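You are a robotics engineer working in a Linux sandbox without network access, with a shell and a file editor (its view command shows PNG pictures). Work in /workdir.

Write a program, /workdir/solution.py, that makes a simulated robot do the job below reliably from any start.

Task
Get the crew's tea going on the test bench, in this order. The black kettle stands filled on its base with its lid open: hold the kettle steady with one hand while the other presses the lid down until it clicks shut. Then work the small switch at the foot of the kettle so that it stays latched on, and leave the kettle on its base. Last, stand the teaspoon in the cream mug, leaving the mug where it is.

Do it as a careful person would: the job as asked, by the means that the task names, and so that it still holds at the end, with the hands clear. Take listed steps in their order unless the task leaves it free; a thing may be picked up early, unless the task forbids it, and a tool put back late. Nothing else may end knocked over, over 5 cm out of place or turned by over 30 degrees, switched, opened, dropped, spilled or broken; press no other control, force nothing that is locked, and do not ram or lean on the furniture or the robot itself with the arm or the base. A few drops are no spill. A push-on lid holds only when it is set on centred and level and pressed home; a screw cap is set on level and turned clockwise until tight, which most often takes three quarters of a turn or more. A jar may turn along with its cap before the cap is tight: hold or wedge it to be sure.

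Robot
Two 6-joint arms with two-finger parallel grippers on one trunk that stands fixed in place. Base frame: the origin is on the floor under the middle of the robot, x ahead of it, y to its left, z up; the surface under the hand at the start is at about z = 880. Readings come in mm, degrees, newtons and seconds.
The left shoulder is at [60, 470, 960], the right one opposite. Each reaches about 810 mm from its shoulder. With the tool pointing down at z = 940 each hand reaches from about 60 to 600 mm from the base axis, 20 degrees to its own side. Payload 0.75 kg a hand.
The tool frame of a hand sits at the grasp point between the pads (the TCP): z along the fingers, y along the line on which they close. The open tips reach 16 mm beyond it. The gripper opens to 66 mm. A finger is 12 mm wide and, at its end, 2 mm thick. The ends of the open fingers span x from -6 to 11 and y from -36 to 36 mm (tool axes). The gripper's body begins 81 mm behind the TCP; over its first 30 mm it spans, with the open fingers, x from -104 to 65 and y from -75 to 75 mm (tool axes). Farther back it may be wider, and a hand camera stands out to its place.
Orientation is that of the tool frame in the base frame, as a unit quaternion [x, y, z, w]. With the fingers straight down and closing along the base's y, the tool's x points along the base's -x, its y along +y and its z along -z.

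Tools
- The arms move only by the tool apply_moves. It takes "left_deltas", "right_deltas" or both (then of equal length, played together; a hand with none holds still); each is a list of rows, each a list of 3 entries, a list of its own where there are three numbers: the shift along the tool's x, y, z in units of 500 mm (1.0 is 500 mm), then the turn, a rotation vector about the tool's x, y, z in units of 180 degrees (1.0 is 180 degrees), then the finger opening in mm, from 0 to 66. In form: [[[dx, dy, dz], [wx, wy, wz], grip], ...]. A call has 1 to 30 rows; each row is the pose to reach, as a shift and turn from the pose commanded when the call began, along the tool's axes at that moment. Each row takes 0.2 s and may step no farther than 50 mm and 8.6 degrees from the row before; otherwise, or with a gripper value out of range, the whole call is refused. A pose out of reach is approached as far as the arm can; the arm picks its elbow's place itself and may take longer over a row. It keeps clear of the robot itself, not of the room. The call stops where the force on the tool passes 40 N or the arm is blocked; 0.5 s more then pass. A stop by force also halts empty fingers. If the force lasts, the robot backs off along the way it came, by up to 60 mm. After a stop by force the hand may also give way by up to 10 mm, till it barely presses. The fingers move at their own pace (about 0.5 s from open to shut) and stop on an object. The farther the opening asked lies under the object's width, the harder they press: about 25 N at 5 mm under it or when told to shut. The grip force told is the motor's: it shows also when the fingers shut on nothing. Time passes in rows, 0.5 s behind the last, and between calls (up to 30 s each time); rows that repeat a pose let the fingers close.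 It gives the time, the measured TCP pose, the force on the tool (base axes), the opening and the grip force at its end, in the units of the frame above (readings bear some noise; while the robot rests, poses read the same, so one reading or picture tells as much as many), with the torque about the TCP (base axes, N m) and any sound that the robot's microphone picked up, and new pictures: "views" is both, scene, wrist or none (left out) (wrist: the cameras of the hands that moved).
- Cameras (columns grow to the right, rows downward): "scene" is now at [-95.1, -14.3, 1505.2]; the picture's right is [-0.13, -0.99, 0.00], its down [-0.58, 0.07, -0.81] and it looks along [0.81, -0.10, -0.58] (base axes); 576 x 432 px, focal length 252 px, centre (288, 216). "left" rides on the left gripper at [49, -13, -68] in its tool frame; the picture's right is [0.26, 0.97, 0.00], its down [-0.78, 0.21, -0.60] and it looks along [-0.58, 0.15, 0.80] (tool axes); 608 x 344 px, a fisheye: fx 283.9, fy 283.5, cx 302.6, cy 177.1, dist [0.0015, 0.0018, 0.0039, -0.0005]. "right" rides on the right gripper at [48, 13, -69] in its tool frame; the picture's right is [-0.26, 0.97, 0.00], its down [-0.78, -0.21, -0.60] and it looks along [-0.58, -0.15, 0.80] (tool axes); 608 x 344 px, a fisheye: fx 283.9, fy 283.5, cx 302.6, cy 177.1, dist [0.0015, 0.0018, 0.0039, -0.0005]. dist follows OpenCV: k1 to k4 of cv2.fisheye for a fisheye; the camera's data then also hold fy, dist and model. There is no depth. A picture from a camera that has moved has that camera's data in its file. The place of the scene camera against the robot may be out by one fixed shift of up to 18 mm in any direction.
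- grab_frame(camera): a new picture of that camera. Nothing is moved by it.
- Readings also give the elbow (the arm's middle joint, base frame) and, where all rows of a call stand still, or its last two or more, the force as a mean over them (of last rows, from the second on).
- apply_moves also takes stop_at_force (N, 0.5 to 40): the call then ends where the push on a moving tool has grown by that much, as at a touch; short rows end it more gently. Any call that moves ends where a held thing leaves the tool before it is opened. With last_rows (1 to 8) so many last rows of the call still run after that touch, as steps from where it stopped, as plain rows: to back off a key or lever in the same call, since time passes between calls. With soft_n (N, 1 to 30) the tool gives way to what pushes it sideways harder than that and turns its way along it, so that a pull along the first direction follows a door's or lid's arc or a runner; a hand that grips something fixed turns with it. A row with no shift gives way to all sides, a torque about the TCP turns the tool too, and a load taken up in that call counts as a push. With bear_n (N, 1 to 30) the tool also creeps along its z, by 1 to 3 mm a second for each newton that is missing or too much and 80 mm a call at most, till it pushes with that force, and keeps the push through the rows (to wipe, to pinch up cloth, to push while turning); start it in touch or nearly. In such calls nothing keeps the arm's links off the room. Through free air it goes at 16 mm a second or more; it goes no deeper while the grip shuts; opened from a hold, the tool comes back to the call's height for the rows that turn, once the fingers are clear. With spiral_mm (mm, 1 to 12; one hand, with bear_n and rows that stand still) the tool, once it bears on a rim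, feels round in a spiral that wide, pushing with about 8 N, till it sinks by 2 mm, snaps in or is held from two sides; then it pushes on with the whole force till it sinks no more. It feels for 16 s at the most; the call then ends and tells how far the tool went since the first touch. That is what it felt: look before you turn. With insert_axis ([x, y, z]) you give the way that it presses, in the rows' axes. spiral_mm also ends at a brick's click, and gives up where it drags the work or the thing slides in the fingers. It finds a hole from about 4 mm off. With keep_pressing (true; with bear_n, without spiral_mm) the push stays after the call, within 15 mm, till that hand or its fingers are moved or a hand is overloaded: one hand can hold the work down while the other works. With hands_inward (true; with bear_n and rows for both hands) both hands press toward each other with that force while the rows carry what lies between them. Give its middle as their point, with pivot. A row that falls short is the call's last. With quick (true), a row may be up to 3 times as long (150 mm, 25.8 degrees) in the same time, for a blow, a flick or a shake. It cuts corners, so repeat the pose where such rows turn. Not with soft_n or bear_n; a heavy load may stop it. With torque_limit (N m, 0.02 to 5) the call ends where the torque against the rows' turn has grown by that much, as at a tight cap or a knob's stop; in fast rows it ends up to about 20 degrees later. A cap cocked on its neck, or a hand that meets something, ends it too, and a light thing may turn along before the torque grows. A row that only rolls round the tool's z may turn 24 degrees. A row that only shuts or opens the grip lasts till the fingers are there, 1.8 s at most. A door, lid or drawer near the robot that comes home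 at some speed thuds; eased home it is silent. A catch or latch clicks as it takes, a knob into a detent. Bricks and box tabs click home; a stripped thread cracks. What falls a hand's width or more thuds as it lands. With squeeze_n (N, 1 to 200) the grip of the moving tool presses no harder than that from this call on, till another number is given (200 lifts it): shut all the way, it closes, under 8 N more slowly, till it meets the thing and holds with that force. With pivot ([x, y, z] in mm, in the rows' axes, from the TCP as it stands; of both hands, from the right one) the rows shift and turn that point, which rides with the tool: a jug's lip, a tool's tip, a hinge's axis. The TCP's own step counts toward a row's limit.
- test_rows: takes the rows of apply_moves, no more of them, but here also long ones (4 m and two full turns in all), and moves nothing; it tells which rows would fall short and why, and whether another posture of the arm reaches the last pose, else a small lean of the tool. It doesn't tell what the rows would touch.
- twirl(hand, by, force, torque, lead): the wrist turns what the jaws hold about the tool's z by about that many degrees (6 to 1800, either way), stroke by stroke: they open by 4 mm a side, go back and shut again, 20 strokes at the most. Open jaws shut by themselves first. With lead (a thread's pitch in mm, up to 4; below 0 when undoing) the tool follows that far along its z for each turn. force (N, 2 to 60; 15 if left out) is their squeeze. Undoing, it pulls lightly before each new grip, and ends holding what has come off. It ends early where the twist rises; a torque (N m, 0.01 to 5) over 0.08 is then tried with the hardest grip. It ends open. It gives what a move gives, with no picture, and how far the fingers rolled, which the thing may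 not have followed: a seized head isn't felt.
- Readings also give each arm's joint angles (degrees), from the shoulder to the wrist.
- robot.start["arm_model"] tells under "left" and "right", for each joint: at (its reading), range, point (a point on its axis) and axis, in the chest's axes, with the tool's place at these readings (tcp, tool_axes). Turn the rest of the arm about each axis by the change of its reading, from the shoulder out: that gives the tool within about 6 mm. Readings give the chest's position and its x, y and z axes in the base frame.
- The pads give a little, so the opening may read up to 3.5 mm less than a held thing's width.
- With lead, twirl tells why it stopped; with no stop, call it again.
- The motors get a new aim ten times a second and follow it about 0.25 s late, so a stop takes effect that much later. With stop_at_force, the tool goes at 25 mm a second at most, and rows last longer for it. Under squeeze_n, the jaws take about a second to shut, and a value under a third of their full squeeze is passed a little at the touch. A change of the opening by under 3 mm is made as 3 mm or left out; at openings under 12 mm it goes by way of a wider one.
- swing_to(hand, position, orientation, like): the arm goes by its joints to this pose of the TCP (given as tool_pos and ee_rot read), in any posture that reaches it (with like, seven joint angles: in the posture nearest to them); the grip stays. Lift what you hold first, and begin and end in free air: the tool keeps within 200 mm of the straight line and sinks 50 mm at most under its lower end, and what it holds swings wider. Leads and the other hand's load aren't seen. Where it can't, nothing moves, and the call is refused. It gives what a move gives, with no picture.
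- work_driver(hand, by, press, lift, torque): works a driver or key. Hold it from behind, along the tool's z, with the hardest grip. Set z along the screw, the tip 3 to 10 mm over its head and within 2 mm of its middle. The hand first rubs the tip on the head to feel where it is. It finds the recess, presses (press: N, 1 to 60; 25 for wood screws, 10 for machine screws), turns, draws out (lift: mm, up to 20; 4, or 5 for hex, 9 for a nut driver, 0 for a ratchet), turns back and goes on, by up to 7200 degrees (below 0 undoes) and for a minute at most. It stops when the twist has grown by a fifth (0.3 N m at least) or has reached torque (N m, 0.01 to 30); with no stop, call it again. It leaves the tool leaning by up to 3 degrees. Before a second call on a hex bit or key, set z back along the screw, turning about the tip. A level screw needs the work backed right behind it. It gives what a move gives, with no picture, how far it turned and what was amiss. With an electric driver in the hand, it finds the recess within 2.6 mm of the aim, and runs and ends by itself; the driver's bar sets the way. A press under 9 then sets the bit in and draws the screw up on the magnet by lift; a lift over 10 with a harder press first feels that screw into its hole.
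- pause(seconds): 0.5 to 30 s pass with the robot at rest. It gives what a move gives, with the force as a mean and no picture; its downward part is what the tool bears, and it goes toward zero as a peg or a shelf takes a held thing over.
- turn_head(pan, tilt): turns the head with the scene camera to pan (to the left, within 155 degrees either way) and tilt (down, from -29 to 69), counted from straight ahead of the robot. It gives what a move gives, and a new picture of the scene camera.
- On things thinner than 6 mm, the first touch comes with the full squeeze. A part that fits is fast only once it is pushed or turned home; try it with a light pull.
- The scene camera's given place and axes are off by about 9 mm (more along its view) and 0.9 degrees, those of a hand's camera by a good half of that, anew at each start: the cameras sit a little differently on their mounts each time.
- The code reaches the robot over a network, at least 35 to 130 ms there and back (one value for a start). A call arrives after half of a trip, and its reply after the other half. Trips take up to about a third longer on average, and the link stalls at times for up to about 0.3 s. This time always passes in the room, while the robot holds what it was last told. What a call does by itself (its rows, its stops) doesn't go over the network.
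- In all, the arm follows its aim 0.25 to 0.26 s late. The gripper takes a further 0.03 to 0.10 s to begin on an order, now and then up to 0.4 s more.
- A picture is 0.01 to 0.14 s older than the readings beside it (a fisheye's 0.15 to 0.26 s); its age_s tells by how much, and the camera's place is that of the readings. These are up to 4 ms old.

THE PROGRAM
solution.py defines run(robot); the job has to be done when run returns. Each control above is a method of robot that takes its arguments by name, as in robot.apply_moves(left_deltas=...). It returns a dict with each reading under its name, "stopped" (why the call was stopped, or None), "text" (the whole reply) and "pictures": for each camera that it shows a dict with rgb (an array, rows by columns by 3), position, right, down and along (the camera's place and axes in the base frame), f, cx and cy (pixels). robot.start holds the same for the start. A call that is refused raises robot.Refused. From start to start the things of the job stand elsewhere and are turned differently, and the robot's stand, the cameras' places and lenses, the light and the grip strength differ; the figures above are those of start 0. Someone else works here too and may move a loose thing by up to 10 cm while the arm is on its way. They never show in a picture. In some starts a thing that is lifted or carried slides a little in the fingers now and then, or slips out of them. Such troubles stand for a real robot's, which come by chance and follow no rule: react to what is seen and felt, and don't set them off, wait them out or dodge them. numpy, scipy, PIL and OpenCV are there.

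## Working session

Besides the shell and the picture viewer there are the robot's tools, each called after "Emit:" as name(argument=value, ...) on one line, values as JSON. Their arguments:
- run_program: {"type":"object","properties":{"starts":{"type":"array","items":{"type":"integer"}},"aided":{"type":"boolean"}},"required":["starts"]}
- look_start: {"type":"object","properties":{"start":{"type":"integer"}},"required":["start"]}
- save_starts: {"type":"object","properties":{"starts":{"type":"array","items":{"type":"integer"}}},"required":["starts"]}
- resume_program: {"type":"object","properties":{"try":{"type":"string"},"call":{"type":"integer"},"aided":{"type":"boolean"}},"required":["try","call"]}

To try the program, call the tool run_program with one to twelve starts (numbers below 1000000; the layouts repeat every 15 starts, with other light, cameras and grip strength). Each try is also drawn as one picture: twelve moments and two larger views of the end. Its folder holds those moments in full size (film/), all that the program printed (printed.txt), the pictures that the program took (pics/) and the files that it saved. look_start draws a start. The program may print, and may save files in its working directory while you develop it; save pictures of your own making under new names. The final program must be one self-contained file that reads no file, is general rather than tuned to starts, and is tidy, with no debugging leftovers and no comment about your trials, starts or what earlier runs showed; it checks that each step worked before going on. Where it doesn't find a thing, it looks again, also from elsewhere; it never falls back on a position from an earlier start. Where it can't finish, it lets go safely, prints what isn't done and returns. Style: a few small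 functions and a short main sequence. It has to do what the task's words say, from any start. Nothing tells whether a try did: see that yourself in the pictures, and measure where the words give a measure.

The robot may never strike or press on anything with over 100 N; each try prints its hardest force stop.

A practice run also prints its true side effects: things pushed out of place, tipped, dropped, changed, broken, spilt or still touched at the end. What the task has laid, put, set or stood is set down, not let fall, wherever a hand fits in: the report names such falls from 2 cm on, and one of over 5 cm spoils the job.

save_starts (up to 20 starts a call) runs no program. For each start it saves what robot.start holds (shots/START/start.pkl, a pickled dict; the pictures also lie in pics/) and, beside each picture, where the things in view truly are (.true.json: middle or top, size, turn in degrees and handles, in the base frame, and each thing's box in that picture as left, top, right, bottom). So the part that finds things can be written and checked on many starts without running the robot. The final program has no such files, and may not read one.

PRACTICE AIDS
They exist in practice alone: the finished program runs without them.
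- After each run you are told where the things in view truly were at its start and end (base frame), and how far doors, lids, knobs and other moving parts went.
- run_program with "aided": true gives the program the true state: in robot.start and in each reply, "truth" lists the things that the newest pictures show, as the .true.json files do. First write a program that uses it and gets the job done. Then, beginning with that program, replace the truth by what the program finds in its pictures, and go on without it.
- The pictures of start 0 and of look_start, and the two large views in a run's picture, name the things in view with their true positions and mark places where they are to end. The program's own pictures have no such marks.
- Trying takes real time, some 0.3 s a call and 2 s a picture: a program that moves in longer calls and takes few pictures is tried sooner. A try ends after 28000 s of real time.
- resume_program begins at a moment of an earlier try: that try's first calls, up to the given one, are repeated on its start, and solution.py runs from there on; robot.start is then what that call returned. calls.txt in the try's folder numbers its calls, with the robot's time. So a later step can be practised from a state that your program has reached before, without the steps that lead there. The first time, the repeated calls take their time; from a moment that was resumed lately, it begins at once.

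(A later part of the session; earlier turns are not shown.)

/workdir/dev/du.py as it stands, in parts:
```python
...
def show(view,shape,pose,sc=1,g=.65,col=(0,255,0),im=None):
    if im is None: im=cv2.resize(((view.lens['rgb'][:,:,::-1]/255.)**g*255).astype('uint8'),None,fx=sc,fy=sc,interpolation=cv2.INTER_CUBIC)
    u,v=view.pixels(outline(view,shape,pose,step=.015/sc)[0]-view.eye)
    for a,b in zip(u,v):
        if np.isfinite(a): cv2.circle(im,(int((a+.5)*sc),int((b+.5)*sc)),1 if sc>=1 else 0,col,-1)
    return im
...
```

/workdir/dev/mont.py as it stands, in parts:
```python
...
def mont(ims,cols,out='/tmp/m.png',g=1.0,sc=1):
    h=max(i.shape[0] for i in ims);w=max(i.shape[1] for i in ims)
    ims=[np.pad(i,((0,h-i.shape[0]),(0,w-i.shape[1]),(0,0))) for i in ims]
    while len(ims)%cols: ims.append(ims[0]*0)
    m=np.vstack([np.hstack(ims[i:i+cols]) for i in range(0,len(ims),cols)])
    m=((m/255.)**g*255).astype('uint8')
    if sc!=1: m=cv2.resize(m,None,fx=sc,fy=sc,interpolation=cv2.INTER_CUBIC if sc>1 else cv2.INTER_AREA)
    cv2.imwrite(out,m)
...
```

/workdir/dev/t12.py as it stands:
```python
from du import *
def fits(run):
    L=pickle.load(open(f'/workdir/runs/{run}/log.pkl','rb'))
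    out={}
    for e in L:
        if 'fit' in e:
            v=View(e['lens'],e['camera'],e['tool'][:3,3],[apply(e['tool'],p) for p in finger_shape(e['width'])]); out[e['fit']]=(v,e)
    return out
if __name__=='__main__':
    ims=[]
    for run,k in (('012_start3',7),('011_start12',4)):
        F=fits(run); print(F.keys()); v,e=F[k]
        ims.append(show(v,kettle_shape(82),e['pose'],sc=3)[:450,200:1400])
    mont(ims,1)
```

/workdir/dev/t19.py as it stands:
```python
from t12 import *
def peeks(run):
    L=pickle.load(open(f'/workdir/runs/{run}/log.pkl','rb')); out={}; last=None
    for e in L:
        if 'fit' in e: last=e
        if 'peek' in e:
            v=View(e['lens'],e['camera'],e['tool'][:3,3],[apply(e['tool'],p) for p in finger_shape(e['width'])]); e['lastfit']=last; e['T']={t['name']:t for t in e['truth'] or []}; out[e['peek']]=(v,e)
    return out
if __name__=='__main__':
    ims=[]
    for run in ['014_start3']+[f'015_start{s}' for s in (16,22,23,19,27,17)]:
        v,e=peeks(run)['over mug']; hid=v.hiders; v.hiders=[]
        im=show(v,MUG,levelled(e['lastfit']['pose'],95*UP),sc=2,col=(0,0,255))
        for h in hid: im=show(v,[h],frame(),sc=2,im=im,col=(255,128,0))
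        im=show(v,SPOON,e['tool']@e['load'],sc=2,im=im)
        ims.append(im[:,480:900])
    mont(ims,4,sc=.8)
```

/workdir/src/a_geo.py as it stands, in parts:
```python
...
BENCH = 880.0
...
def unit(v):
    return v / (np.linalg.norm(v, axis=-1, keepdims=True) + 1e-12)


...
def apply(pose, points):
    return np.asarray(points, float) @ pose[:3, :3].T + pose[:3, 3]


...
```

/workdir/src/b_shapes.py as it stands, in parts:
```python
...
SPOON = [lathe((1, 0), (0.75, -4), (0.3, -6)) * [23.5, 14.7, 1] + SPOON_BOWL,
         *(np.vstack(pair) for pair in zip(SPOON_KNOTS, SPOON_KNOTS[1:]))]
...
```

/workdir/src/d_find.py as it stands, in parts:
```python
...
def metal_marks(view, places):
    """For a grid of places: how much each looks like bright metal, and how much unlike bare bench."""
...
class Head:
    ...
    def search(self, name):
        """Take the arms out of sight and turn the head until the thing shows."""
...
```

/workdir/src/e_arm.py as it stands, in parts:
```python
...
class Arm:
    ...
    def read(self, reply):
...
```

Emit:
run_program(starts=[105,106,107,108,109,110,111,112])

```text
start 105: the program ran to its end; ended at 150 s after 93 calls; force stops 0; side effects: none; picture: runs/023_start105/film.png
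truly, at the start (base frame, mm): kettle middle [420.0, 69.0, 994.0], turned -90.0 degrees; kettle lid middle [421.0, 47.0, 1152.0], turned to 81.7 degrees (shut 0.0, open 82.0); kettle switch middle [323.0, 45.0, 918.0], turned to 0.0 degrees (shut 0.0, open 14.0); teaspoon middle [413.0, -152.0, 887.0], turned -23.0 degrees; mug middle [367.0, -311.0, 927.0], turned -53.0 degrees; heat gun middle [599.0, 414.0, 908.0], turned -90.0 degrees; lid middle [660.0, -630.0, 1023.0], turned -90.0 degrees; chain link middle [614.0, -431.0, 890.0], turned to 0.0 degrees (shut -50.0, open 50.0); chain link middle [617.0, -415.0, 890.0], turned to -0.0 degrees (shut -50.0, open 50.0); chain offcut middle [622.0, -392.0, 890.0], turned -101.0 degrees; piston middle [560.0, 700.0, 902.0], turned -90.0 degrees; chain link middle [626.0, -369.0, 890.0], turned to -0.0 degrees (shut -50.0, open 50.0); brake fluid bottle middle [660.0, -630.0, 954.0], turned -90.0 degrees
truly, at the end (base frame, mm): kettle middle [417.0, 72.0, 994.0], turned -91.0 degrees; kettle lid middle [418.0, 100.0, 1095.0], turned to -0.0 degrees (shut 0.0, open 82.0); kettle switch middle [321.0, 50.0, 909.0], turned to 14.0 degrees (shut 0.0, open 14.0); teaspoon middle [354.0, -270.0, 954.0], turned -98.0 degrees; mug middle [367.0, -311.0, 927.0], turned -53.0 degrees; heat gun middle [599.0, 414.0, 908.0], turned -90.0 degrees; chain link middle [614.0, -431.0, 890.0], turned to 0.0 degrees (shut -50.0, open 50.0); chain link middle [617.0, -415.0, 890.0], turned to -0.0 degrees (shut -50.0, open 50.0); chain offcut middle [622.0, -392.0, 890.0], turned -101.0 degrees; chain link middle [626.0, -369.0, 890.0], turned to -0.0 degrees (shut -50.0, open 50.0); fairing fastener middle [590.0, -264.0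, 886.0], turned -62.0 degrees; lid middle [660.0, -630.0, 1023.0], turned -90.0 degrees; piston middle [560.0, 700.0, 902.0], turned -90.0 degrees; chain link middle [685.0, -369.0, 890.0], turned to 0.0 degrees (shut -50.0, open 50.0); chain offcut middle [689.0, -392.0, 890.0], turned -81.0 degrees; fairing fastener middle [650.0, -252.0, 886.0], turned -76.0 degrees
truly, parts that move: kettle lid turns from 0 (shut) to 82 (open) degrees: 81.7 at the start, -0 to 82 on the way, -0 at the end; kettle switch turns from 0 (shut) to 14 (open) degrees: 0 at the start, 0 to 14 on the way, 14 at the end; chain link turns from -50 (shut) to 50 (open) degrees: 0 at the start, 0 to 0 on the way, 0 at the end; chain link turns from -50 (shut) to 50 (open) degrees: -0 at the start, -0 to -0 on the way, -0 at the end; chain link turns from -50 (shut) to 50 (open) degrees: -0 at the start, -0 to -0 on the way, -0 at the end; chain link turns from -50 (shut) to 50 (open) degrees: -0 at the start, -0 to -0 on the way, -0 at the end; heat gun trigger slides from 0 (shut) to 4 (open) mm: -0 at the start, -0 to -0 on the way, -0 at the end; gauge power switch turns from 0 (shut) to 90 (open) degrees: 0 at the start, 0 to 0 on the way, 0 at the end
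the right hand was stopped: stopped in row 7 (right hand): the held thing left the tool; the commanded pose is now the measured one
The lid is shut, the kettle was switched on and the spoon stands in the mug.

start 106: the program ran to its end; ended at 138 s after 79 calls; force stops 0; side effects: none; picture: runs/023_start106/film.png
truly, at the start (base frame, mm): kettle middle [420.0, 69.0, 994.0], turned -90.0 degrees; kettle lid middle [421.0, 47.0, 1152.0], turned to 81.7 degrees (shut 0.0, open 82.0); kettle switch middle [323.0, 45.0, 918.0], turned to 0.0 degrees (shut 0.0, open 14.0); teaspoon middle [293.0, -183.0, 887.0], turned 59.0 degrees; mug middle [441.0, -138.0, 927.0], turned -68.0 degrees; heat gun middle [599.0, 414.0, 908.0], turned -90.0 degrees; chain link middle [614.0, -431.0, 890.0], turned to 0.0 degrees (shut -50.0, open 50.0); lid middle [660.0, -630.0, 1023.0], turned -90.0 degrees; chain link middle [617.0, -415.0, 890.0], turned to -0.0 degrees (shut -50.0, open 50.0); chain offcut middle [622.0, -392.0, 890.0], turned -101.0 degrees; piston middle [560.0, 700.0, 902.0], turned -90.0 degrees; chain link middle [626.0, -369.0, 890.0], turned to -0.0 degrees (shut -50.0, open 50.0); brake fluid bottle middle [660.0, -630.0, 954.0], turned -90.0 degrees; fairing fastener middle [590.0, -264.0, 886.0], turned -62.0 degrees
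truly, at the end (base frame, mm): kettle middle [420.0, 70.0, 994.0], turned -90.0 degrees; kettle lid middle [421.0, 98.0, 1095.0], turned to -0.0 degrees (shut 0.0, open 82.0); kettle switch middle [325.0, 46.0, 909.0], turned to 14.0 degrees (shut 0.0, open 14.0); teaspoon middle [432.0, -100.0, 951.0], turned -99.0 degrees; mug middle [441.0, -138.0, 927.0], turned -68.0 degrees; fairing fastener middle [590.0, -264.0, 886.0], turned -62.0 degrees; chain link middle [626.0, -369.0, 890.0], turned to -0.0 degrees (shut -50.0, open 50.0); fairing fastener middle [650.0, -252.0, 886.0], turned -76.0 degrees; chain offcut middle [622.0, -392.0, 890.0], turned -101.0 degrees; ride height shim middle [545.0, -40.0, 883.0], turned -90.0 degrees; chain link middle [617.0, -415.0, 890.0], turned to -0.0 degrees (shut -50.0, open 50.0); chain link middle [614.0, -431.0, 890.0], turned to 0.0 degrees (shut -50.0, open 50.0); used brake pad middle [621.0, -80.0, 883.0], turned -102.0 degrees; chain link middle [685.0, -369.0, 890.0], turned to 0.0 degrees (shut -50.0, open 50.0); heat gun middle [599.0, 414.0, 908.0], turned -90.0 degrees; fairing fastener middle [710.0, -240.0, 886.0], turned -90.0 degrees
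truly, parts that move: kettle lid turns from 0 (shut) to 82 (open) degrees: 81.7 at the start, -0 to 81.8 on the way, -0 at the end; kettle switch turns from 0 (shut) to 14 (open) degrees: 0 at the start, 0 to 14 on the way, 14 at the end; chain link turns from -50 (shut) to 50 (open) degrees: 0 at the start, 0 to 0 on the way, 0 at the end; chain link turns from -50 (shut) to 50 (open) degrees: -0 at the start, -0 to -0 on the way, -0 at the end; chain link turns from -50 (shut) to 50 (open) degrees: -0 at the start, -0 to -0 on the way, -0 at the end; chain link turns from -50 (shut) to 50 (open) degrees: -0 at the start, -0 to -0 on the way, 0 at the end; heat gun trigger slides from 0 (shut) to 4 (open) mm: -0 at the start, -0 to -0 on the way, -0 at the end; chain link turns from -50 (shut) to 50 (open) degrees: 0 at the start, 0 to 0 on the way, 0 at the end
The lid is shut, the kettle was switched on and the spoon stands in the mug.

start 107: the program ran to its end; ended at 140 s after 81 calls; force stops 0; side effects: none; picture: runs/023_start107/film.png
truly, at the start (base frame, mm): kettle middle [470.0, 69.0, 994.0], turned -90.0 degrees; kettle lid middle [471.0, 47.0, 1152.0], turned to 81.7 degrees (shut 0.0, open 82.0); kettle switch middle [373.0, 45.0, 918.0], turned to 0.0 degrees (shut 0.0, open 14.0); teaspoon middle [356.0, -170.0, 887.0], turned -34.0 degrees; mug middle [504.0, -247.0, 927.0], turned 19.0 degrees; heat gun middle [649.0, 414.0, 908.0], turned -90.0 degrees
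truly, at the end (base frame, mm): kettle middle [471.0, 65.0, 994.0], turned -91.0 degrees; kettle lid middle [472.0, 93.0, 1095.0], turned to -0.0 degrees (shut 0.0, open 82.0); kettle switch middle [375.0, 43.0, 909.0], turned to 14.0 degrees (shut 0.0, open 14.0); teaspoon middle [490.0, -230.0, 952.0], turned -89.0 degrees; mug middle [504.0, -247.0, 927.0], turned 19.0 degrees; chain link middle [664.0, -431.0, 890.0], turned to 0.0 degrees (shut -50.0, open 50.0); fairing fastener middle [640.0, -264.0, 886.0], turned -62.0 degrees; fairing fastener middle [700.0, -252.0, 886.0], turned -76.0 degrees; sample cup middle [740.0, -530.0, 903.0], turned -90.0 degrees; brake fluid bottle middle [710.0, -630.0, 954.0], turned -90.0 degrees; fairing fastener middle [760.0, -240.0, 886.0], turned -90.0 degrees; heat gun trigger middle [628.0, 444.0, 907.0], slid to -0.0 (shut 0.0, open 4.0); heat gun middle [649.0, 414.0, 908.0], turned -90.0 degrees; ride height shim middle [595.0, -40.0, 883.0], turned -90.0 degrees; used brake pad middle [671.0, -80.0, 883.0], turned -102.0 degrees; workshop rag middle [600.0, -740.0, 883.0], its own corners [[520.0, -679.0, 881.0], [520.0, -685.0, 883.0], [523.0, -685.0, 884.0], [527.0, -680.0, 886.0]], 27% lying open
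truly, parts that move: kettle lid turns from 0 (shut) to 82 (open) degrees: 81.7 at the start, -0 to 81.9 on the way, -0 at the end; kettle switch turns from 0 (shut) to 14 (open) degrees: 0 at the start, 0 to 14 on the way, 14 at the end; chain link turns from -50 (shut) to 50 (open) degrees: -0 at the start, -0 to -0 on the way, -0 at the end; chain link turns from -50 (shut) to 50 (open) degrees: -0 at the start, -0 to -0 on the way, -0 at the end; chain link turns from -50 (shut) to 50 (open) degrees: 0 at the start, 0 to 0 on the way, 0 at the end; chain link turns from -50 (shut) to 50 (open) degrees: -0 at the start, -0 to -0 on the way, 0 at the end; heat gun trigger slides from 0 (shut) to 4 (open) mm: -0 at the start, -0 to -0 on the way, -0 at the end; download button slides from 0 (shut) to 4 (open) mm: -0 at the start, -0 to -0 on the way, -0 at the end
The lid is shut, the kettle was switched on and the spoon stands in the mug.

start 108: the program ran to its end; ended at 135 s after 81 calls; force stops 0; side effects: none; picture: runs/023_start108/film.png
truly, at the start (base frame, mm): kettle middle [520.0, 19.0, 994.0], turned -90.0 degrees; kettle lid middle [521.0, -3.0, 1152.0], turned to 81.7 degrees (shut 0.0, open 82.0); kettle switch middle [423.0, -5.0, 918.0], turned to 0.0 degrees (shut 0.0, open 14.0); teaspoon middle [386.0, -207.0, 887.0], turned -64.0 degrees; mug middle [547.0, -329.0, 927.0], turned -82.0 degrees
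truly, at the end (base frame, mm): kettle middle [520.0, 21.0, 994.0], turned -89.0 degrees; kettle lid middle [520.0, 49.0, 1095.0], turned to -0.0 degrees (shut 0.0, open 82.0); kettle switch middle [425.0, -3.0, 909.0], turned to 14.0 degrees (shut 0.0, open 14.0); teaspoon middle [552.0, -290.0, 952.0], turned -98.0 degrees; mug middle [547.0, -329.0, 927.0], turned -82.0 degrees; chain link middle [714.0, -481.0, 890.0], turned to 0.0 degrees (shut -50.0, open 50.0); chain offcut middle [722.0, -442.0, 890.0], turned -101.0 degrees; chain link middle [726.0, -419.0, 890.0], turned to -0.0 degrees (shut -50.0, open 50.0); fairing fastener middle [690.0, -314.0, 886.0], turned -62.0 degrees; lid middle [760.0, -680.0, 1023.0], turned -90.0 degrees; chain offcut middle [789.0, -442.0, 890.0], turned -81.0 degrees; chain link middle [795.0, -481.0, 890.0], turned to -0.0 degrees (shut -50.0, open 50.0); fairing fastener middle [750.0, -302.0, 886.0], turned -76.0 degrees; sample cup middle [790.0, -580.0, 903.0], turned -90.0 degrees; brake fluid bottle middle [760.0, -680.0, 954.0], turned -90.0 degrees; fairing fastener middle [810.0, -290.0, 886.0], turned -90.0 degrees
truly, parts that move: kettle lid turns from 0 (shut) to 82 (open) degrees: 81.7 at the start, -0 to 81.8 on the way, -0 at the end; kettle switch turns from 0 (shut) to 14 (open) degrees: 0 at the start, 0 to 14 on the way, 14 at the end; chain link turns from -50 (shut) to 50 (open) degrees: -0 at the start, -0 to -0 on the way, -0 at the end; gauge power switch turns from 0 (shut) to 90 (open) degrees: 0 at the start, 0 to 0 on the way, 0 at the end; chain link turns from -50 (shut) to 50 (open) degrees: -0 at the start, -0 to -0 on the way, -0 at the end; chain link turns from -50 (shut) to 50 (open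) degrees: -0 at the start, -0 to -0 on the way, -0 at the end; chain link turns from -50 (shut) to 50 (open) degrees: 0 at the start, 0 to 0 on the way, 0 at the end; chain link turns from -50 (shut) to 50 (open) degrees: -0 at the start, -0 to -0 on the way, -0 at the end
The lid is shut, the kettle was switched on and the spoon stands in the mug.

start 109: the program ran to its end; ended at 153 s after 93 calls; force stops 0; side effects: none; picture: runs/023_start109/film.png
truly, at the start (base frame, mm): kettle middle [370.0, 69.0, 994.0], turned -90.0 degrees; kettle lid middle [371.0, 47.0, 1152.0], turned to 81.7 degrees (shut 0.0, open 82.0); kettle switch middle [273.0, 45.0, 918.0], turned to 0.0 degrees (shut 0.0, open 14.0); teaspoon middle [310.0, -215.0, 887.0], turned -70.0 degrees; mug middle [411.0, -138.0, 927.0], turned -95.0 degrees; heat gun trigger middle [528.0, 444.0, 907.0], slid to -0.0 (shut 0.0, open 4.0); heat gun middle [549.0, 414.0, 908.0], turned -90.0 degrees; lid middle [610.0, -630.0, 1023.0], turned -90.0 degrees; chain link middle [564.0, -431.0, 890.0], turned to 0.0 degrees (shut -50.0, open 50.0); chain link middle [567.0, -415.0, 890.0], turned to -0.0 degrees (shut -50.0, open 50.0); chain offcut middle [572.0, -392.0, 890.0], turned -101.0 degrees; chain link middle [576.0, -369.0, 890.0], turned to -0.0 degrees (shut -50.0, open 50.0); piston middle [510.0, 700.0, 902.0], turned -90.0 degrees; brake fluid bottle middle [610.0, -630.0, 954.0], turned -90.0 degrees; tool battery pack middle [580.0, 290.0, 911.0], turned -86.0 degrees; fairing fastener middle [540.0, -264.0, 886.0], turned -62.0 degrees
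truly, at the end (base frame, mm): kettle middle [373.0, 70.0, 994.0], turned -89.0 degrees; kettle lid middle [373.0, 98.0, 1095.0], turned to -0.0 degrees (shut 0.0, open 82.0); kettle switch middle [278.0, 45.0, 909.0], turned to 14.0 degrees (shut 0.0, open 14.0); teaspoon middle [405.0, -96.0, 950.0], turned -57.0 degrees; mug middle [409.0, -133.0, 927.0], turned -97.0 degrees; fairing fastener middle [540.0, -264.0, 886.0], turned -62.0 degrees; fairing fastener middle [600.0, -252.0, 886.0], turned -76.0 degrees; chain offcut middle [572.0, -392.0, 890.0], turned -101.0 degrees; ride height shim middle [495.0, -40.0, 883.0], turned -90.0 degrees; used brake pad middle [571.0, -80.0, 883.0], turned -102.0 degrees; fairing fastener middle [660.0, -240.0, 886.0], turned -90.0 degrees; heat gun middle [549.0, 414.0, 908.0], turned -90.0 degrees; brake pad middle [651.0, -70.0, 884.0], turned -85.0 degrees; piston middle [510.0, 700.0, 902.0], turned -90.0 degrees; kettle base middle [370.0, 100.0, 891.0], turned -90.0 degrees; data logger middle [560.0, 70.0, 919.0], turned -82.0 degrees
truly, parts that move: kettle lid turns from 0 (shut) to 82 (open) degrees: 81.7 at the start, 0 to 82 on the way, -0 at the end; kettle switch turns from 0 (shut) to 14 (open) degrees: 0 at the start, 0 to 14 on the way, 14 at the end; heat gun trigger slides from 0 (shut) to 4 (open) mm: -0 at the start, -0 to -0 on the way, -0 at the end; chain link turns from -50 (shut) to 50 (open) degrees: 0 at the start, 0 to 0 on the way, 0 at the end; chain link turns from -50 (shut) to 50 (open) degrees: -0 at the start, -0 to -0 on the way, -0 at the end; chain link turns from -50 (shut) to 50 (open) degrees: -0 at the start, -0 to -0 on the way, -0 at the end; chain link turns from -50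 (shut) to 50 (open) degrees: -0 at the start, -0 to -0 on the way, 0 at the end; chain link turns from -50 (shut) to 50 (open) degrees: 0 at the start, 0 to 0 on the way, 0 at the end
the right hand was stopped: stopped in row 7 (right hand): the held thing left the tool; the commanded pose is now the measured one
The lid is shut, the kettle was switched on and the spoon stands in the mug.

start 110: the program ran to its end; ended at 157 s after 93 calls; force stops 0; side effects: none; picture: runs/023_start110/film.png
truly, at the start (base frame, mm): kettle middle [370.0, 69.0, 994.0], turned -90.0 degrees; kettle lid middle [371.0, 47.0, 1152.0], turned to 81.7 degrees (shut 0.0, open 82.0); kettle switch middle [273.0, 45.0, 918.0], turned to 0.0 degrees (shut 0.0, open 14.0); teaspoon middle [245.0, -203.0, 887.0], turned 112.0 degrees; mug middle [427.0, -189.0, 927.0], turned 110.0 degrees; heat gun trigger middle [528.0, 444.0, 907.0], slid to -0.0 (shut 0.0, open 4.0); heat gun middle [549.0, 414.0, 908.0], turned -90.0 degrees; lid middle [610.0, -630.0, 1023.0], turned -90.0 degrees; chain link middle [564.0, -431.0, 890.0], turned to 0.0 degrees (shut -50.0, open 50.0); chain link middle [567.0, -415.0, 890.0], turned to -0.0 degrees (shut -50.0, open 50.0); chain offcut middle [572.0, -392.0, 890.0], turned -101.0 degrees; chain link middle [576.0, -369.0, 890.0], turned to -0.0 degrees (shut -50.0, open 50.0); piston middle [510.0, 700.0, 902.0], turned -90.0 degrees; brake fluid bottle middle [610.0, -630.0, 954.0], turned -90.0 degrees; tool battery pack middle [580.0, 290.0, 911.0], turned -86.0 degrees; sleeved sensor adaptor middle [595.0, 615.0, 886.0], turned -86.0 degrees
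truly, at the end (base frame, mm): kettle middle [370.0, 67.0, 994.0], turned -87.0 degrees; kettle lid middle [369.0, 95.0, 1095.0], turned to -0.0 degrees (shut 0.0, open 82.0); kettle switch middle [276.0, 39.0, 909.0], turned to 14.0 degrees (shut 0.0, open 14.0); teaspoon middle [451.0, -206.0, 947.0], turned 168.0 degrees; mug middle [427.0, -189.0, 927.0], turned 111.0 degrees; chain link middle [576.0, -369.0, 890.0], turned to -0.0 degrees (shut -50.0, open 50.0); chain offcut middle [572.0, -392.0, 890.0], turned -101.0 degrees; chain link middle [567.0, -415.0, 890.0], turned to -0.0 degrees (shut -50.0, open 50.0); chain link middle [564.0, -431.0, 890.0], turned to 0.0 degrees (shut -50.0, open 50.0); fairing fastener middle [600.0, -252.0, 886.0], turned -76.0 degrees; chain link middle [635.0, -369.0, 890.0], turned to 0.0 degrees (shut -50.0, open 50.0); chain offcut middle [639.0, -392.0, 890.0], turned -81.0 degrees; chain link middle [645.0, -431.0, 890.0], turned to -0.0 degrees (shut -50.0, open 50.0); heat gun trigger middle [528.0, 444.0, 907.0], slid to -0.0 (shut 0.0, open 4.0); heat gun middle [549.0, 414.0, 908.0], turned -90.0 degrees; fairing fastener middle [660.0, -240.0, 886.0], turned -90.0 degrees
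truly, parts that move: kettle lid turns from 0 (shut) to 82 (open) degrees: 81.7 at the start, -0 to 81.8 on the way, -0 at the end; kettle switch turns from 0 (shut) to 14 (open) degrees: 0 at the start, 0 to 14 on the way, 14 at the end; heat gun trigger slides from 0 (shut) to 4 (open) mm: -0 at the start, -0 to -0 on the way, -0 at the end; chain link turns from -50 (shut) to 50 (open) degrees: 0 at the start, 0 to 0 on the way, 0 at the end; chain link turns from -50 (shut) to 50 (open) degrees: -0 at the start, -0 to -0 on the way, -0 at the end; chain link turns from -50 (shut) to 50 (open) degrees: -0 at the start, -0 to -0 on the way, -0 at the end; chain link turns from -50 (shut) to 50 (open) degrees: -0 at the start, -0 to -0 on the way, -0 at the end; gauge power switch turns from 0 (shut) to 90 (open) degrees: 0 at the start, 0 to 0 on the way, 0 at the end
the right hand was stopped: stopped in row 7 (right hand): the held thing left the tool; the commanded pose is now the measured one
The lid is shut, the kettle was switched on and the spoon stands in the mug.

start 111: the program ran to its end; ended at 140 s after 77 calls; force stops 0; side effects: none; picture: runs/023_start111/film.png
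truly, at the start (base frame, mm): kettle middle [420.0, 119.0, 994.0], turned -90.0 degrees; kettle lid middle [421.0, 97.0, 1152.0], turned to 81.7 degrees (shut 0.0, open 82.0); kettle switch middle [323.0, 95.0, 918.0], turned to 0.0 degrees (shut 0.0, open 14.0); teaspoon middle [273.0, -15.0, 887.0], turned 89.0 degrees; mug middle [413.0, -130.0, 927.0], turned 90.0 degrees; heat gun middle [599.0, 464.0, 908.0], turned -90.0 degrees; lid middle [660.0, -580.0, 1023.0], turned -90.0 degrees; chain link middle [614.0, -381.0, 890.0], turned to 0.0 degrees (shut -50.0, open 50.0); workshop rag middle [550.0, -690.0, 883.0], its own corners [[470.0, -629.0, 881.0], [470.0, -635.0, 883.0], [473.0, -635.0, 884.0], [477.0, -630.0, 886.0]], 27% lying open; brake fluid bottle middle [660.0, -580.0, 954.0], turned -90.0 degrees; tool battery pack middle [630.0, 340.0, 911.0], turned -86.0 degrees; kettle base middle [420.0, 150.0, 891.0], turned -90.0 degrees; chain offcut middle [622.0, -342.0, 890.0], turned -101.0 degrees; chain link middle [626.0, -319.0, 890.0], turned to -0.0 degrees (shut -50.0, open 50.0)
truly, at the end (base frame, mm): kettle middle [421.0, 119.0, 994.0], turned -90.0 degrees; kettle lid middle [421.0, 147.0, 1095.0], turned to -0.0 degrees (shut 0.0, open 82.0); kettle switch middle [325.0, 96.0, 909.0], turned to 14.0 degrees (shut 0.0, open 14.0); teaspoon middle [406.0, -122.0, 954.0], turned -98.0 degrees; mug middle [413.0, -130.0, 927.0], turned 90.0 degrees; fairing fastener middle [590.0, -214.0, 886.0], turned -62.0 degrees; chain link middle [626.0, -319.0, 890.0], turned to -0.0 degrees (shut -50.0, open 50.0); chain offcut middle [622.0, -342.0, 890.0], turned -101.0 degrees; fairing fastener middle [650.0, -202.0, 886.0], turned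 -76.0 degrees; heat gun trigger middle [578.0, 494.0, 907.0], slid to -0.0 (shut 0.0, open 4.0); heat gun middle [599.0, 464.0, 908.0], turned -90.0 degrees; chain link middle [685.0, -319.0, 890.0], turned to 0.0 degrees (shut -50.0, open 50.0); ride height shim middle [545.0, 10.0, 883.0], turned -90.0 degrees; chain offcut middle [689.0, -342.0, 890.0], turned -81.0 degrees; used brake pad middle [621.0, -30.0, 883.0], turned -102.0 degrees; fairing fastener middle [710.0, -190.0, 886.0], turned -90.0 degrees
truly, parts that move: kettle lid turns from 0 (shut) to 82 (open) degrees: 81.7 at the start, -0 to 82 on the way, -0 at the end; kettle switch turns from 0 (shut) to 14 (open) degrees: 0 at the start, 0 to 14 on the way, 14 at the end; chain link turns from -50 (shut) to 50 (open) degrees: 0 at the start, 0 to 0 on the way, 0 at the end; chain link turns from -50 (shut) to 50 (open) degrees: -0 at the start, -0 to -0 on the way, -0 at the end; chain link turns from -50 (shut) to 50 (open) degrees: -0 at the start, -0 to -0 on the way, -0 at the end; heat gun trigger slides from 0 (shut) to 4 (open) mm: -0 at the start, -0 to -0 on the way, -0 at the end; chain link turns from -50 (shut) to 50 (open) degrees: 0 at the start, 0 to 0 on the way, 0 at the end; chain link turns from -50 (shut) to 50 (open) degrees: -0 at the start, -0 to -0 on the way, -0 at the end
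The lid is shut, the kettle was switched on and the spoon stands in the mug.

start 112: the program ran to its end; ended at 149 s after 78 calls; force stops 0; side effects: none; picture: runs/023_start112/film.png
truly, at the start (base frame, mm): kettle middle [370.0, 119.0, 994.0], turned -90.0 degrees; kettle lid middle [371.0, 97.0, 1152.0], turned to 81.7 degrees (shut 0.0, open 82.0); kettle switch middle [273.0, 95.0, 918.0], turned to 0.0 degrees (shut 0.0, open 14.0); teaspoon middle [362.0, -87.0, 887.0], turned -160.0 degrees; mug middle [394.0, -253.0, 927.0], turned -168.0 degrees; heat gun trigger middle [528.0, 494.0, 907.0], slid to -0.0 (shut 0.0, open 4.0); heat gun middle [549.0, 464.0, 908.0], turned -90.0 degrees; lid middle [610.0, -580.0, 1023.0], turned -90.0 degrees; chain link middle [564.0, -381.0, 890.0], turned to 0.0 degrees (shut -50.0, open 50.0); brake fluid bottle middle [610.0, -580.0, 954.0], turned -90.0 degrees; chain link middle [567.0, -365.0, 890.0], turned to -0.0 degrees (shut -50.0, open 50.0); tool battery pack middle [580.0, 340.0, 911.0], turned -86.0 degrees; workshop rag middle [500.0, -690.0, 883.0], its own corners [[420.0, -629.0, 881.0], [420.0, -635.0, 883.0], [423.0, -635.0, 884.0], [427.0, -630.0, 886.0]], 27% lying open; chain offcut middle [572.0, -342.0, 890.0], turned -101.0 degrees; chain link middle [576.0, -319.0, 890.0], turned to -0.0 degrees (shut -50.0, open 50.0); kettle base middle [370.0, 150.0, 891.0], turned -90.0 degrees
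truly, at the end (base frame, mm): kettle middle [365.0, 120.0, 994.0], turned -89.0 degrees; kettle lid middle [365.0, 148.0, 1095.0], turned to -0.0 degrees (shut 0.0, open 82.0); kettle switch middle [270.0, 95.0, 909.0], turned to 14.0 degrees (shut 0.0, open 14.0); teaspoon middle [402.0, -220.0, 954.0], turned -41.0 degrees; mug middle [394.0, -248.0, 927.0], turned -171.0 degrees; chain link middle [564.0, -381.0, 890.0], turned to 0.0 degrees (shut -50.0, open 50.0); chain link middle [567.0, -365.0, 890.0], turned to -0.0 degrees (shut -50.0, open 50.0); chain offcut middle [572.0, -342.0, 890.0], turned -101.0 degrees; chain link middle [576.0, -319.0, 890.0], turned to -0.0 degrees (shut -50.0, open 50.0); fairing fastener middle [540.0, -214.0, 886.0], turned -62.0 degrees; chain link middle [635.0, -319.0, 890.0], turned to 0.0 degrees (shut -50.0, open 50.0); chain offcut middle [639.0, -342.0, 890.0], turned -81.0 degrees; chain link middle [645.0, -381.0, 890.0], turned to -0.0 degrees (shut -50.0, open 50.0); lid middle [610.0, -580.0, 1023.0], turned -90.0 degrees; sample cup middle [640.0, -480.0, 903.0], turned -90.0 degrees; fairing fastener middle [600.0, -202.0, 886.0], turned -76.0 degrees
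truly, parts that move: kettle lid turns from 0 (shut) to 82 (open) degrees: 81.7 at the start, -0 to 81.8 on the way, -0 at the end; kettle switch turns from 0 (shut) to 14 (open) degrees: 0 at the start, 0 to 14 on the way, 14 at the end; heat gun trigger slides from 0 (shut) to 4 (open) mm: -0 at the start, -0 to -0 on the way, -0 at the end; chain link turns from -50 (shut) to 50 (open) degrees: 0 at the start, 0 to 0 on the way, 0 at the end; chain link turns from -50 (shut) to 50 (open) degrees: -0 at the start, -0 to -0 on the way, -0 at the end; chain link turns from -50 (shut) to 50 (open) degrees: -0 at the start, -0 to -0 on the way, -0 at the end; chain link turns from -50 (shut) to 50 (open) degrees: -0 at the start, -0 to -0 on the way, -0 at the end; chain link turns from -50 (shut) to 50 (open) degrees: 0 at the start, 0 to 0 on the way, 0 at the end
The lid is shut, the kettle was switched on and the spoon stands in the mug.
```

```bash
cd /workdir/dev; python3 rep.py $(cd ../runs; ls -d 023_*) | cut -c1-230; for s in 105 109 110; do echo == $s; sed -n '/^pinch/,$p' ../runs/023_start$s/notes.txt | grep -v "^ [-0-9]" | cut -c1-130 | grep -B3 -A8 '!!'; done
```

```text
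023_start105 clicks 44.90 87.10 end 150.30 lamp 0.01 0.60 slant 10 load 0.64 2 below 321 0.71 shows 0.36 minfit 0.62 rough 0.56 0.69 spoon 0.79
        !! right 111.50 None stopped in row 7 (right hand): the held thing left the tool; the commanded pose is now the measured one
      AGAIN the right hand was stopped: stopped in row 7 (right hand): the held thing left the tool; the commanded pose is now the measured one
023_start106 clicks 42.90 87.20 end 137.60 lamp 0.02 0.61 slant 10 load 0.68 -2 below 445 0.67 shows 0.75 minfit 0.77 rough 0.44 spoon 0.57
023_start107 clicks 47.90 94.20 end 139.80 lamp 0.02 0.45 slant 10 load 0.57 -5 below 290 0.80 shows 0.55 minfit 0.8 rough 0.58 spoon 0.64
023_start108 clicks 44.40 92.70 end 135.40 lamp 0.01 0.45 slant 2 load 0.29 23 below 208 0.63 shows 1.02 minfit 0.8 rough 0.72 spoon 0.73
023_start109 clicks 43.60 89.20 end 153.30 lamp 0.02 0.49 slant 10 load 0.78 -5 below 508 0.92 shows 0.80 minfit 0.73 rough 0.80 0.80 spoon 0.73
        !! right 113.60 None stopped in row 7 (right hand): the held thing left the tool; the commanded pose is now the measured one
      AGAIN the right hand was stopped: stopped in row 7 (right hand): the held thing left the tool; the commanded pose is now the measured one
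023_start110 clicks 43.50 87.50 end 156.90 lamp 0.02 0.56 slant 10 load below 123 0.15 shows 0.65 minfit 0.68 rough 0.48 0.51 spoon 0.75
        !! right 114.30 None stopped in row 7 (right hand): the held thing left the tool; the commanded pose is now the measured one
      AGAIN the right hand was stopped: stopped in row 7 (right hand): the held thing left the tool; the commanded pose is now the measured one
023_start111 clicks 45.70 87.80 end 139.70 lamp 0.02 0.55 slant 10 load 0.50 12 below 128 0.37 shows 0.99 minfit 0.67 rough 0.46 spoon 0.80
023_start112 clicks 47.50 89.40 end 149.40 lamp 0.02 0.47 slant 10 load 0.38 -15 below 128 0.79 shows 1.13 minfit 0.71 rough 0.62 spoon 0.65
== 105
   mv r t 106.10 [ 378.6 -146.1  894.6] err [-0.7  1.2  2.5] 0.50 f [0.4 3.6 9.3] w 24.50 q [ 58.  22.  97. -35.  61. 100.]
   mv r t 107.30 [ 378.9 -145.8  894.6] err [-0.4  1.5  6.5] 0.60 f [-7.5 -5.7 15. ] w 25.20 q [ 58.  22.  97. -35.  61. 100.]
   mv r t 108.30 [ 378.7 -146.1  894.6] err [-0.6  1.2 -3.5] 0.40 f [-3.2 -0.7  9.1] w 24.70 q [ 58.  22.  97. -35.  61. 100.]
  !! right 111.50 None stopped in row 7 (right hand): the held thing left the tool; the commanded pose is now the measured one
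AGAIN the right hand was stopped: stopped in row 7 (right hand): the held thing left the tool; the commanded pose is now the measu
   mv r t 114.10 [ 318.7 -123.3  997.5] err [ 0.6 -1.2 -4.5] 0.50 f [ 1.7  0.3 -8.6] w 38.00 q [ 67.  14.  89. -30.  80.  96.]
pinch 20 0
  rough 0.69 [ 365.6 -140.6  880. ]
fit 11 r [ 398.7 -155.2  878. ] [ -0.5   1.3 -24. ] moved at tcp [ 7.5 -1.1 -0.2] 0.91
  end 1
   mv r t 119.70 [ 355.4 -135.5  949.4] err [-0.1  0.4 -0.2] 0.40 f [-2.  -0.1  4.5] w 66.10 q [ 57.  17.  91. -21.  70.  88.]
fit 12 r [ 394.1 -152.5  880.9] [ -0.9  -0.5 -24.3] moved at tcp [-5.8  4.5  0.3] 0.84
== 109
   mv r t 107.80 [ 304.5 -190.8  896.1] err [0.4 0.2 2.1] 0.20 f [ 3.9  6.  16.7] w 22.90 q [ 49.  10. 110.  -0.  60. 120.]
   mv r t 109.00 [ 304.5 -190.8  895.9] err [0.4 0.2 5.9] 0.90 f [ 2.5  1.4 23.9] w 22.70 q [ 49.   9. 111.  -0.  59. 120.]
   mv r t 110.00 [ 304.  -191.1  896. ] err [-0.1 -0.1  0. ] 1.30 f [ 4.9  6.  15.5] w 23.30 q [ 49.   9. 111.   0.  59. 119.]
  !! right 113.60 None stopped in row 7 (right hand): the held thing left the tool; the commanded pose is now the measured one
AGAIN the right hand was stopped: stopped in row 7 (right hand): the held thing left the tool; the commanded pose is now the measu
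   mv r t 116.00 [ 309.  -191.8 1013.4] err [-0.5 -1.5 -2.6] 0.20 f [-1.6  0.6 -9.2] w 38.00 q [ 48.   3.  95.   0.  82. 119.]
pinch 0 0
  rough 0.80 [ 311.1 -174.2  880. ]
fit 11 r [ 320.3 -203.2  881.2] [ -1.6  -0.3 -72.2] moved at tcp [1.4 5.4 0.5] 0.94
  end 0
   mv r t 121.60 [ 312.2 -180.7  950.8] err [-0.9  0.1 -0.2] 0.40 f [1.  2.1 6.1] w 65.90 q [ 49.   8. 101.   0.  71. 121.]
fit 12 r [ 317.3 -202.5  881.7] [ -3.    0.4 -71.3] moved at tcp [-1.   3.1  1.1] 0.88
== 110
   mv r t 108.90 [ 254.7 -222.8  899.8] err [0.4 0.4 0.6] 0.50 f [-0.2  1.3  9. ] w 23.80 q [ 46.  -2. 125.  12.  54. -79.]
   mv r t 110.10 [ 255.  -222.4  899.6] err [0.7 0.8 4.4] 0.50 f [ 2.8  1.2 20.1] w 22.90 q [ 46.  -2. 125.  12.  53. -78.]
   mv r t 111.00 [ 254.7 -222.4  899.6] err [0.4 0.8 2.4] 0.60 f [ 3.   2.9 13.8] w 23.20 q [ 46.  -2. 125.  11.  54. -78.]
  !! right 114.30 None stopped in row 7 (right hand): the held thing left the tool; the commanded pose is now the measured one
AGAIN the right hand was stopped: stopped in row 7 (right hand): the held thing left the tool; the commanded pose is now the measu
   mv r t 116.50 [ 261.  -240.3 1014.3] err [-0.2  0.7 -1.1] 0.30 f [-0.8  1.7 -8.8] w 38.00 q [ 42. -11. 112.  10.  77. -78.]
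pinch 10 0
  rough 0.51 [ 254.9 -233.   880. ]
fit 11 r [ 244.1 -206.6  880. ] [ -0.4  -0.3 114.7] moved at tcp [ 2.8 -1.9  0.2] 0.86
  end 1
   mv r t 121.80 [ 258.6 -239.6  950.5] err [-0.1 -1.2 -0.9] 0.20 f [ 1.4 -0.7  7. ] w 66.10 q [ 43.  -8. 121.  11.  64. -76.]
fit 12 r [ 244.5 -207.9  881.6] [  2.3  -1.6 114.3] moved at tcp [ 1.7 -4.8  0.1] 0.68
```

View /workdir/runs/023_start110/film.png

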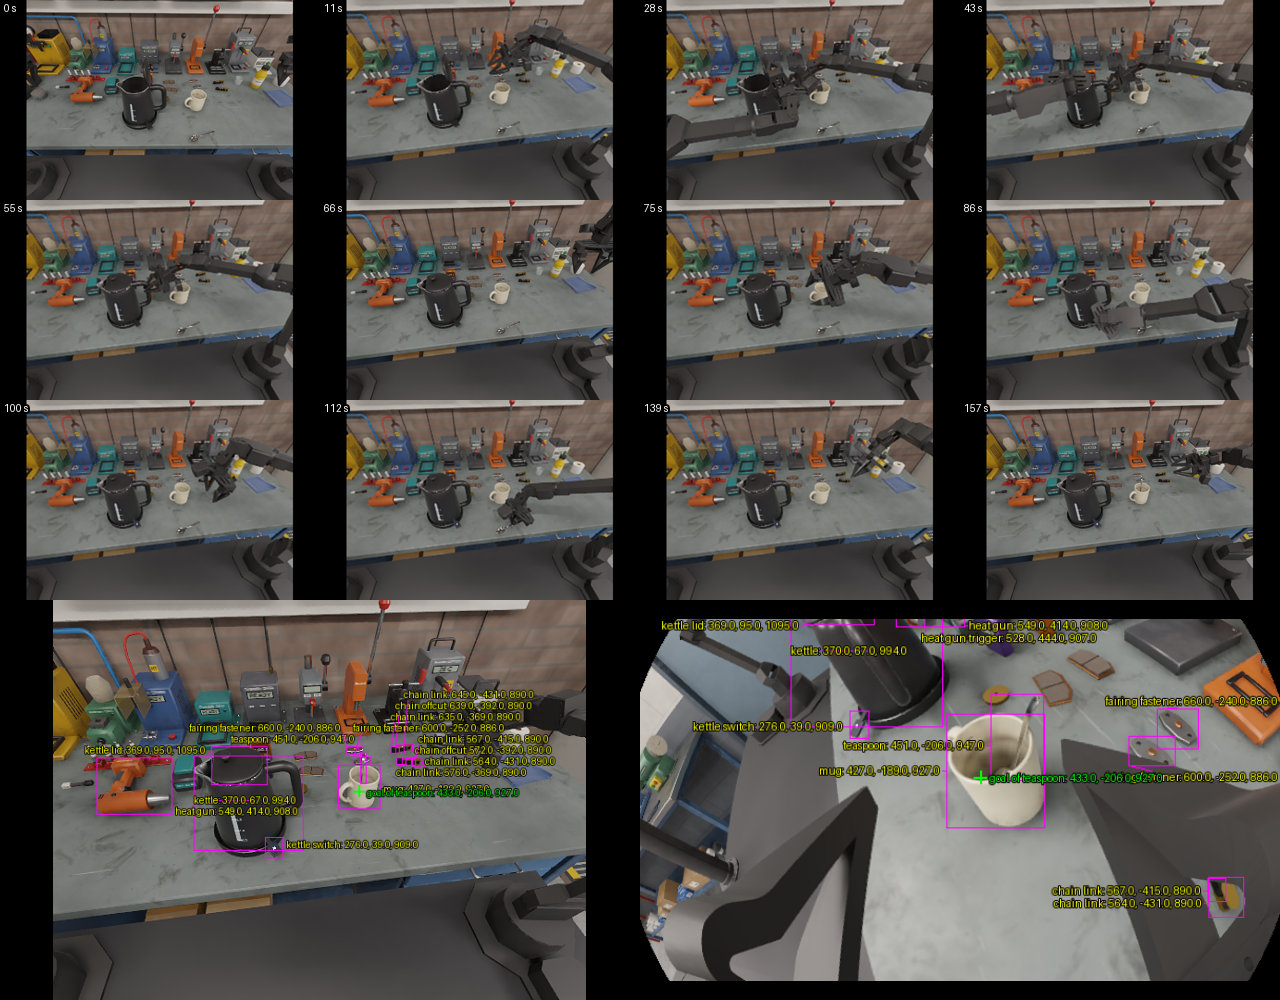

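```bash
cd /workdir/dev; cat > t36.py <<'E'
from t19 import *
ims=[]
for run in sys.argv[1:]:
    txt=open(f'/workdir/runs/{run}/notes.txt').read(); k=int(re.findall(r'rough[^\n]*\nfit (\d+)',txt)[0]); v,e=fits(run)[k]; c=e['guess'][:2,3]
    xs, ys = (np.arange(m - 160, m + 160, 2.) for m in c)
    places = np.stack(np.meshgrid(xs, ys, [BENCH + 7], indexing="ij"), -1)[:, :, 0]
    a,b=metal_marks(v,places)
    g=lambda x:cv2.resize(np.dstack([np.clip(x*255,0,255).astype('uint8')]*3),(344,344))
    ims.append(np.hstack([show(v,SPOON,e['guess']),g(a),g(b)]))
mont(ims,1,sc=.8)
E
python3 t36.py 023_start106 023_start111 023_start110
```

```text
(no output)
```

View /tmp/m.png

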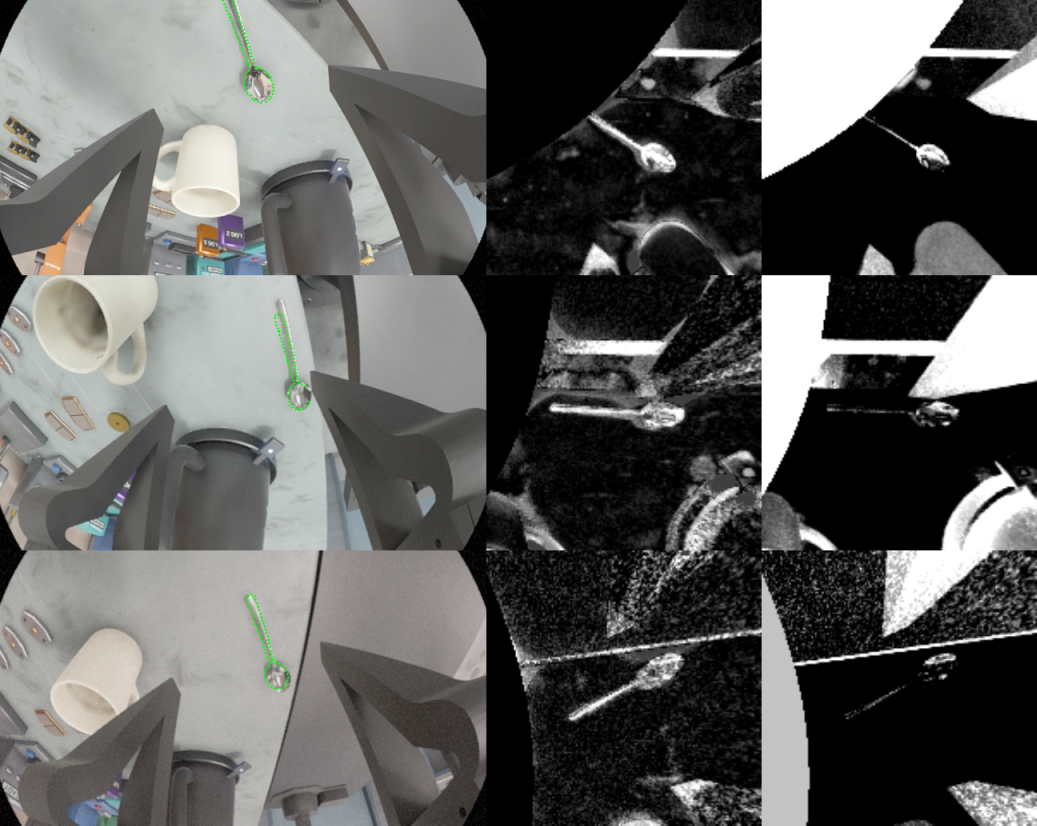

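```bash
cd /workdir/dev; cat > t37.py <<'E'
from t19 import *
import os
R={}
for run in [r for r in sorted(os.listdir('/workdir/runs')) if r[:3]>=sys.argv[1] and r[:3]!='020']:
    try: F=fits(run)
    except Exception: continue
    txt=open(f'/workdir/runs/{run}/notes.txt').read()
    m=re.findall(r'standing plans[^\n]*\n(?:[^\n]*\n)*?fit (\d+)',txt)
    ks={'hold':1,'holdN':2,'knob':3,'knob2':4,'knob3':5,'switch':6,'switchN':7,'spoon2':9,'spoon3':10}
    if m: ks['mug']=int(m[0]); ks['mug2']=int(m[0])+1; ks['mugend']=max(F)
    for n,k in ks.items():
        if k not in F: continue
        v,e=F[k]; c=[0,0,{'m':60,'s':5}.get(n[0] if n[:2]!='sw' else 'k',130)]
        a,b=(unit(apply(e[q],c)-v.eye) for q in ('guess','pose'))
        sh=float([l for l in txt.split('\n') if l.startswith(f'fit {k} ')][0].split()[-1])
        R.setdefault(n,[]).append((int(np.arccos(min(1,a@b))*v.f),sh))
    s=re.search(r'survey spoon \[([^\]]*)\]',txt)
    if s and 8 in F: R.setdefault('spoon mm',[]).append((int(np.linalg.norm(np.array(s.group(1).split(),float)[:2]-F[8][1]['pose'][:2,3])),1))
for n,r in R.items(): print(n,'px',sorted(x[0] for x in r)[-8:],'share',sorted(x[1] for x in r)[:5],len(r))
E
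python3 t37.py 019
```

```text
hold px [17, 22, 25, 26, 31, 31, 31, 34] share [0.96, 0.96, 0.97, 0.98, 0.98] 19
holdN px [8, 8, 8, 9, 11, 12, 12, 13] share [0.95, 0.95, 0.96, 0.96, 0.96] 19
knob px [26, 28, 28, 29, 34, 35, 37, 37] share [0.84, 0.85, 0.86, 0.86, 0.87] 19
knob2 px [8, 9, 9, 10, 10, 10, 10, 15] share [0.73, 0.74, 0.76, 0.77, 0.77] 19
knob3 px [5, 5, 5, 6, 7, 7, 7, 13] share [0.77, 0.78, 0.83, 0.84, 0.86] 19
switch px [23, 26, 28, 32, 33, 36, 37, 42] share [0.83, 0.93, 0.95, 0.96, 0.96] 19
switchN px [8, 8, 10, 11, 11, 12, 12, 16] share [0.88, 0.9, 0.91, 0.94, 0.95] 19
spoon2 px [9, 9, 14, 14, 14, 17, 18, 29] share [0.65, 0.66, 0.69, 0.69, 0.74] 19
spoon3 px [5, 5, 6, 8, 11, 12, 14, 17] share [0.43, 0.61, 0.62, 0.63, 0.69] 19
mug px [32, 32, 33, 33, 34, 35, 35, 41] share [0.67, 0.68, 0.78, 0.8, 0.82] 19
mug2 px [2, 2, 5, 5, 5, 7, 7, 8] share [0.67, 0.68, 0.75, 0.75, 0.75] 19
mugend px [7, 12, 14, 15, 16, 17, 32, 36] share [0.83, 0.87, 0.88, 0.9, 0.92] 19
spoon mm px [25, 27, 28, 29, 30, 35, 35, 45] share [1, 1, 1, 1, 1] 19
```

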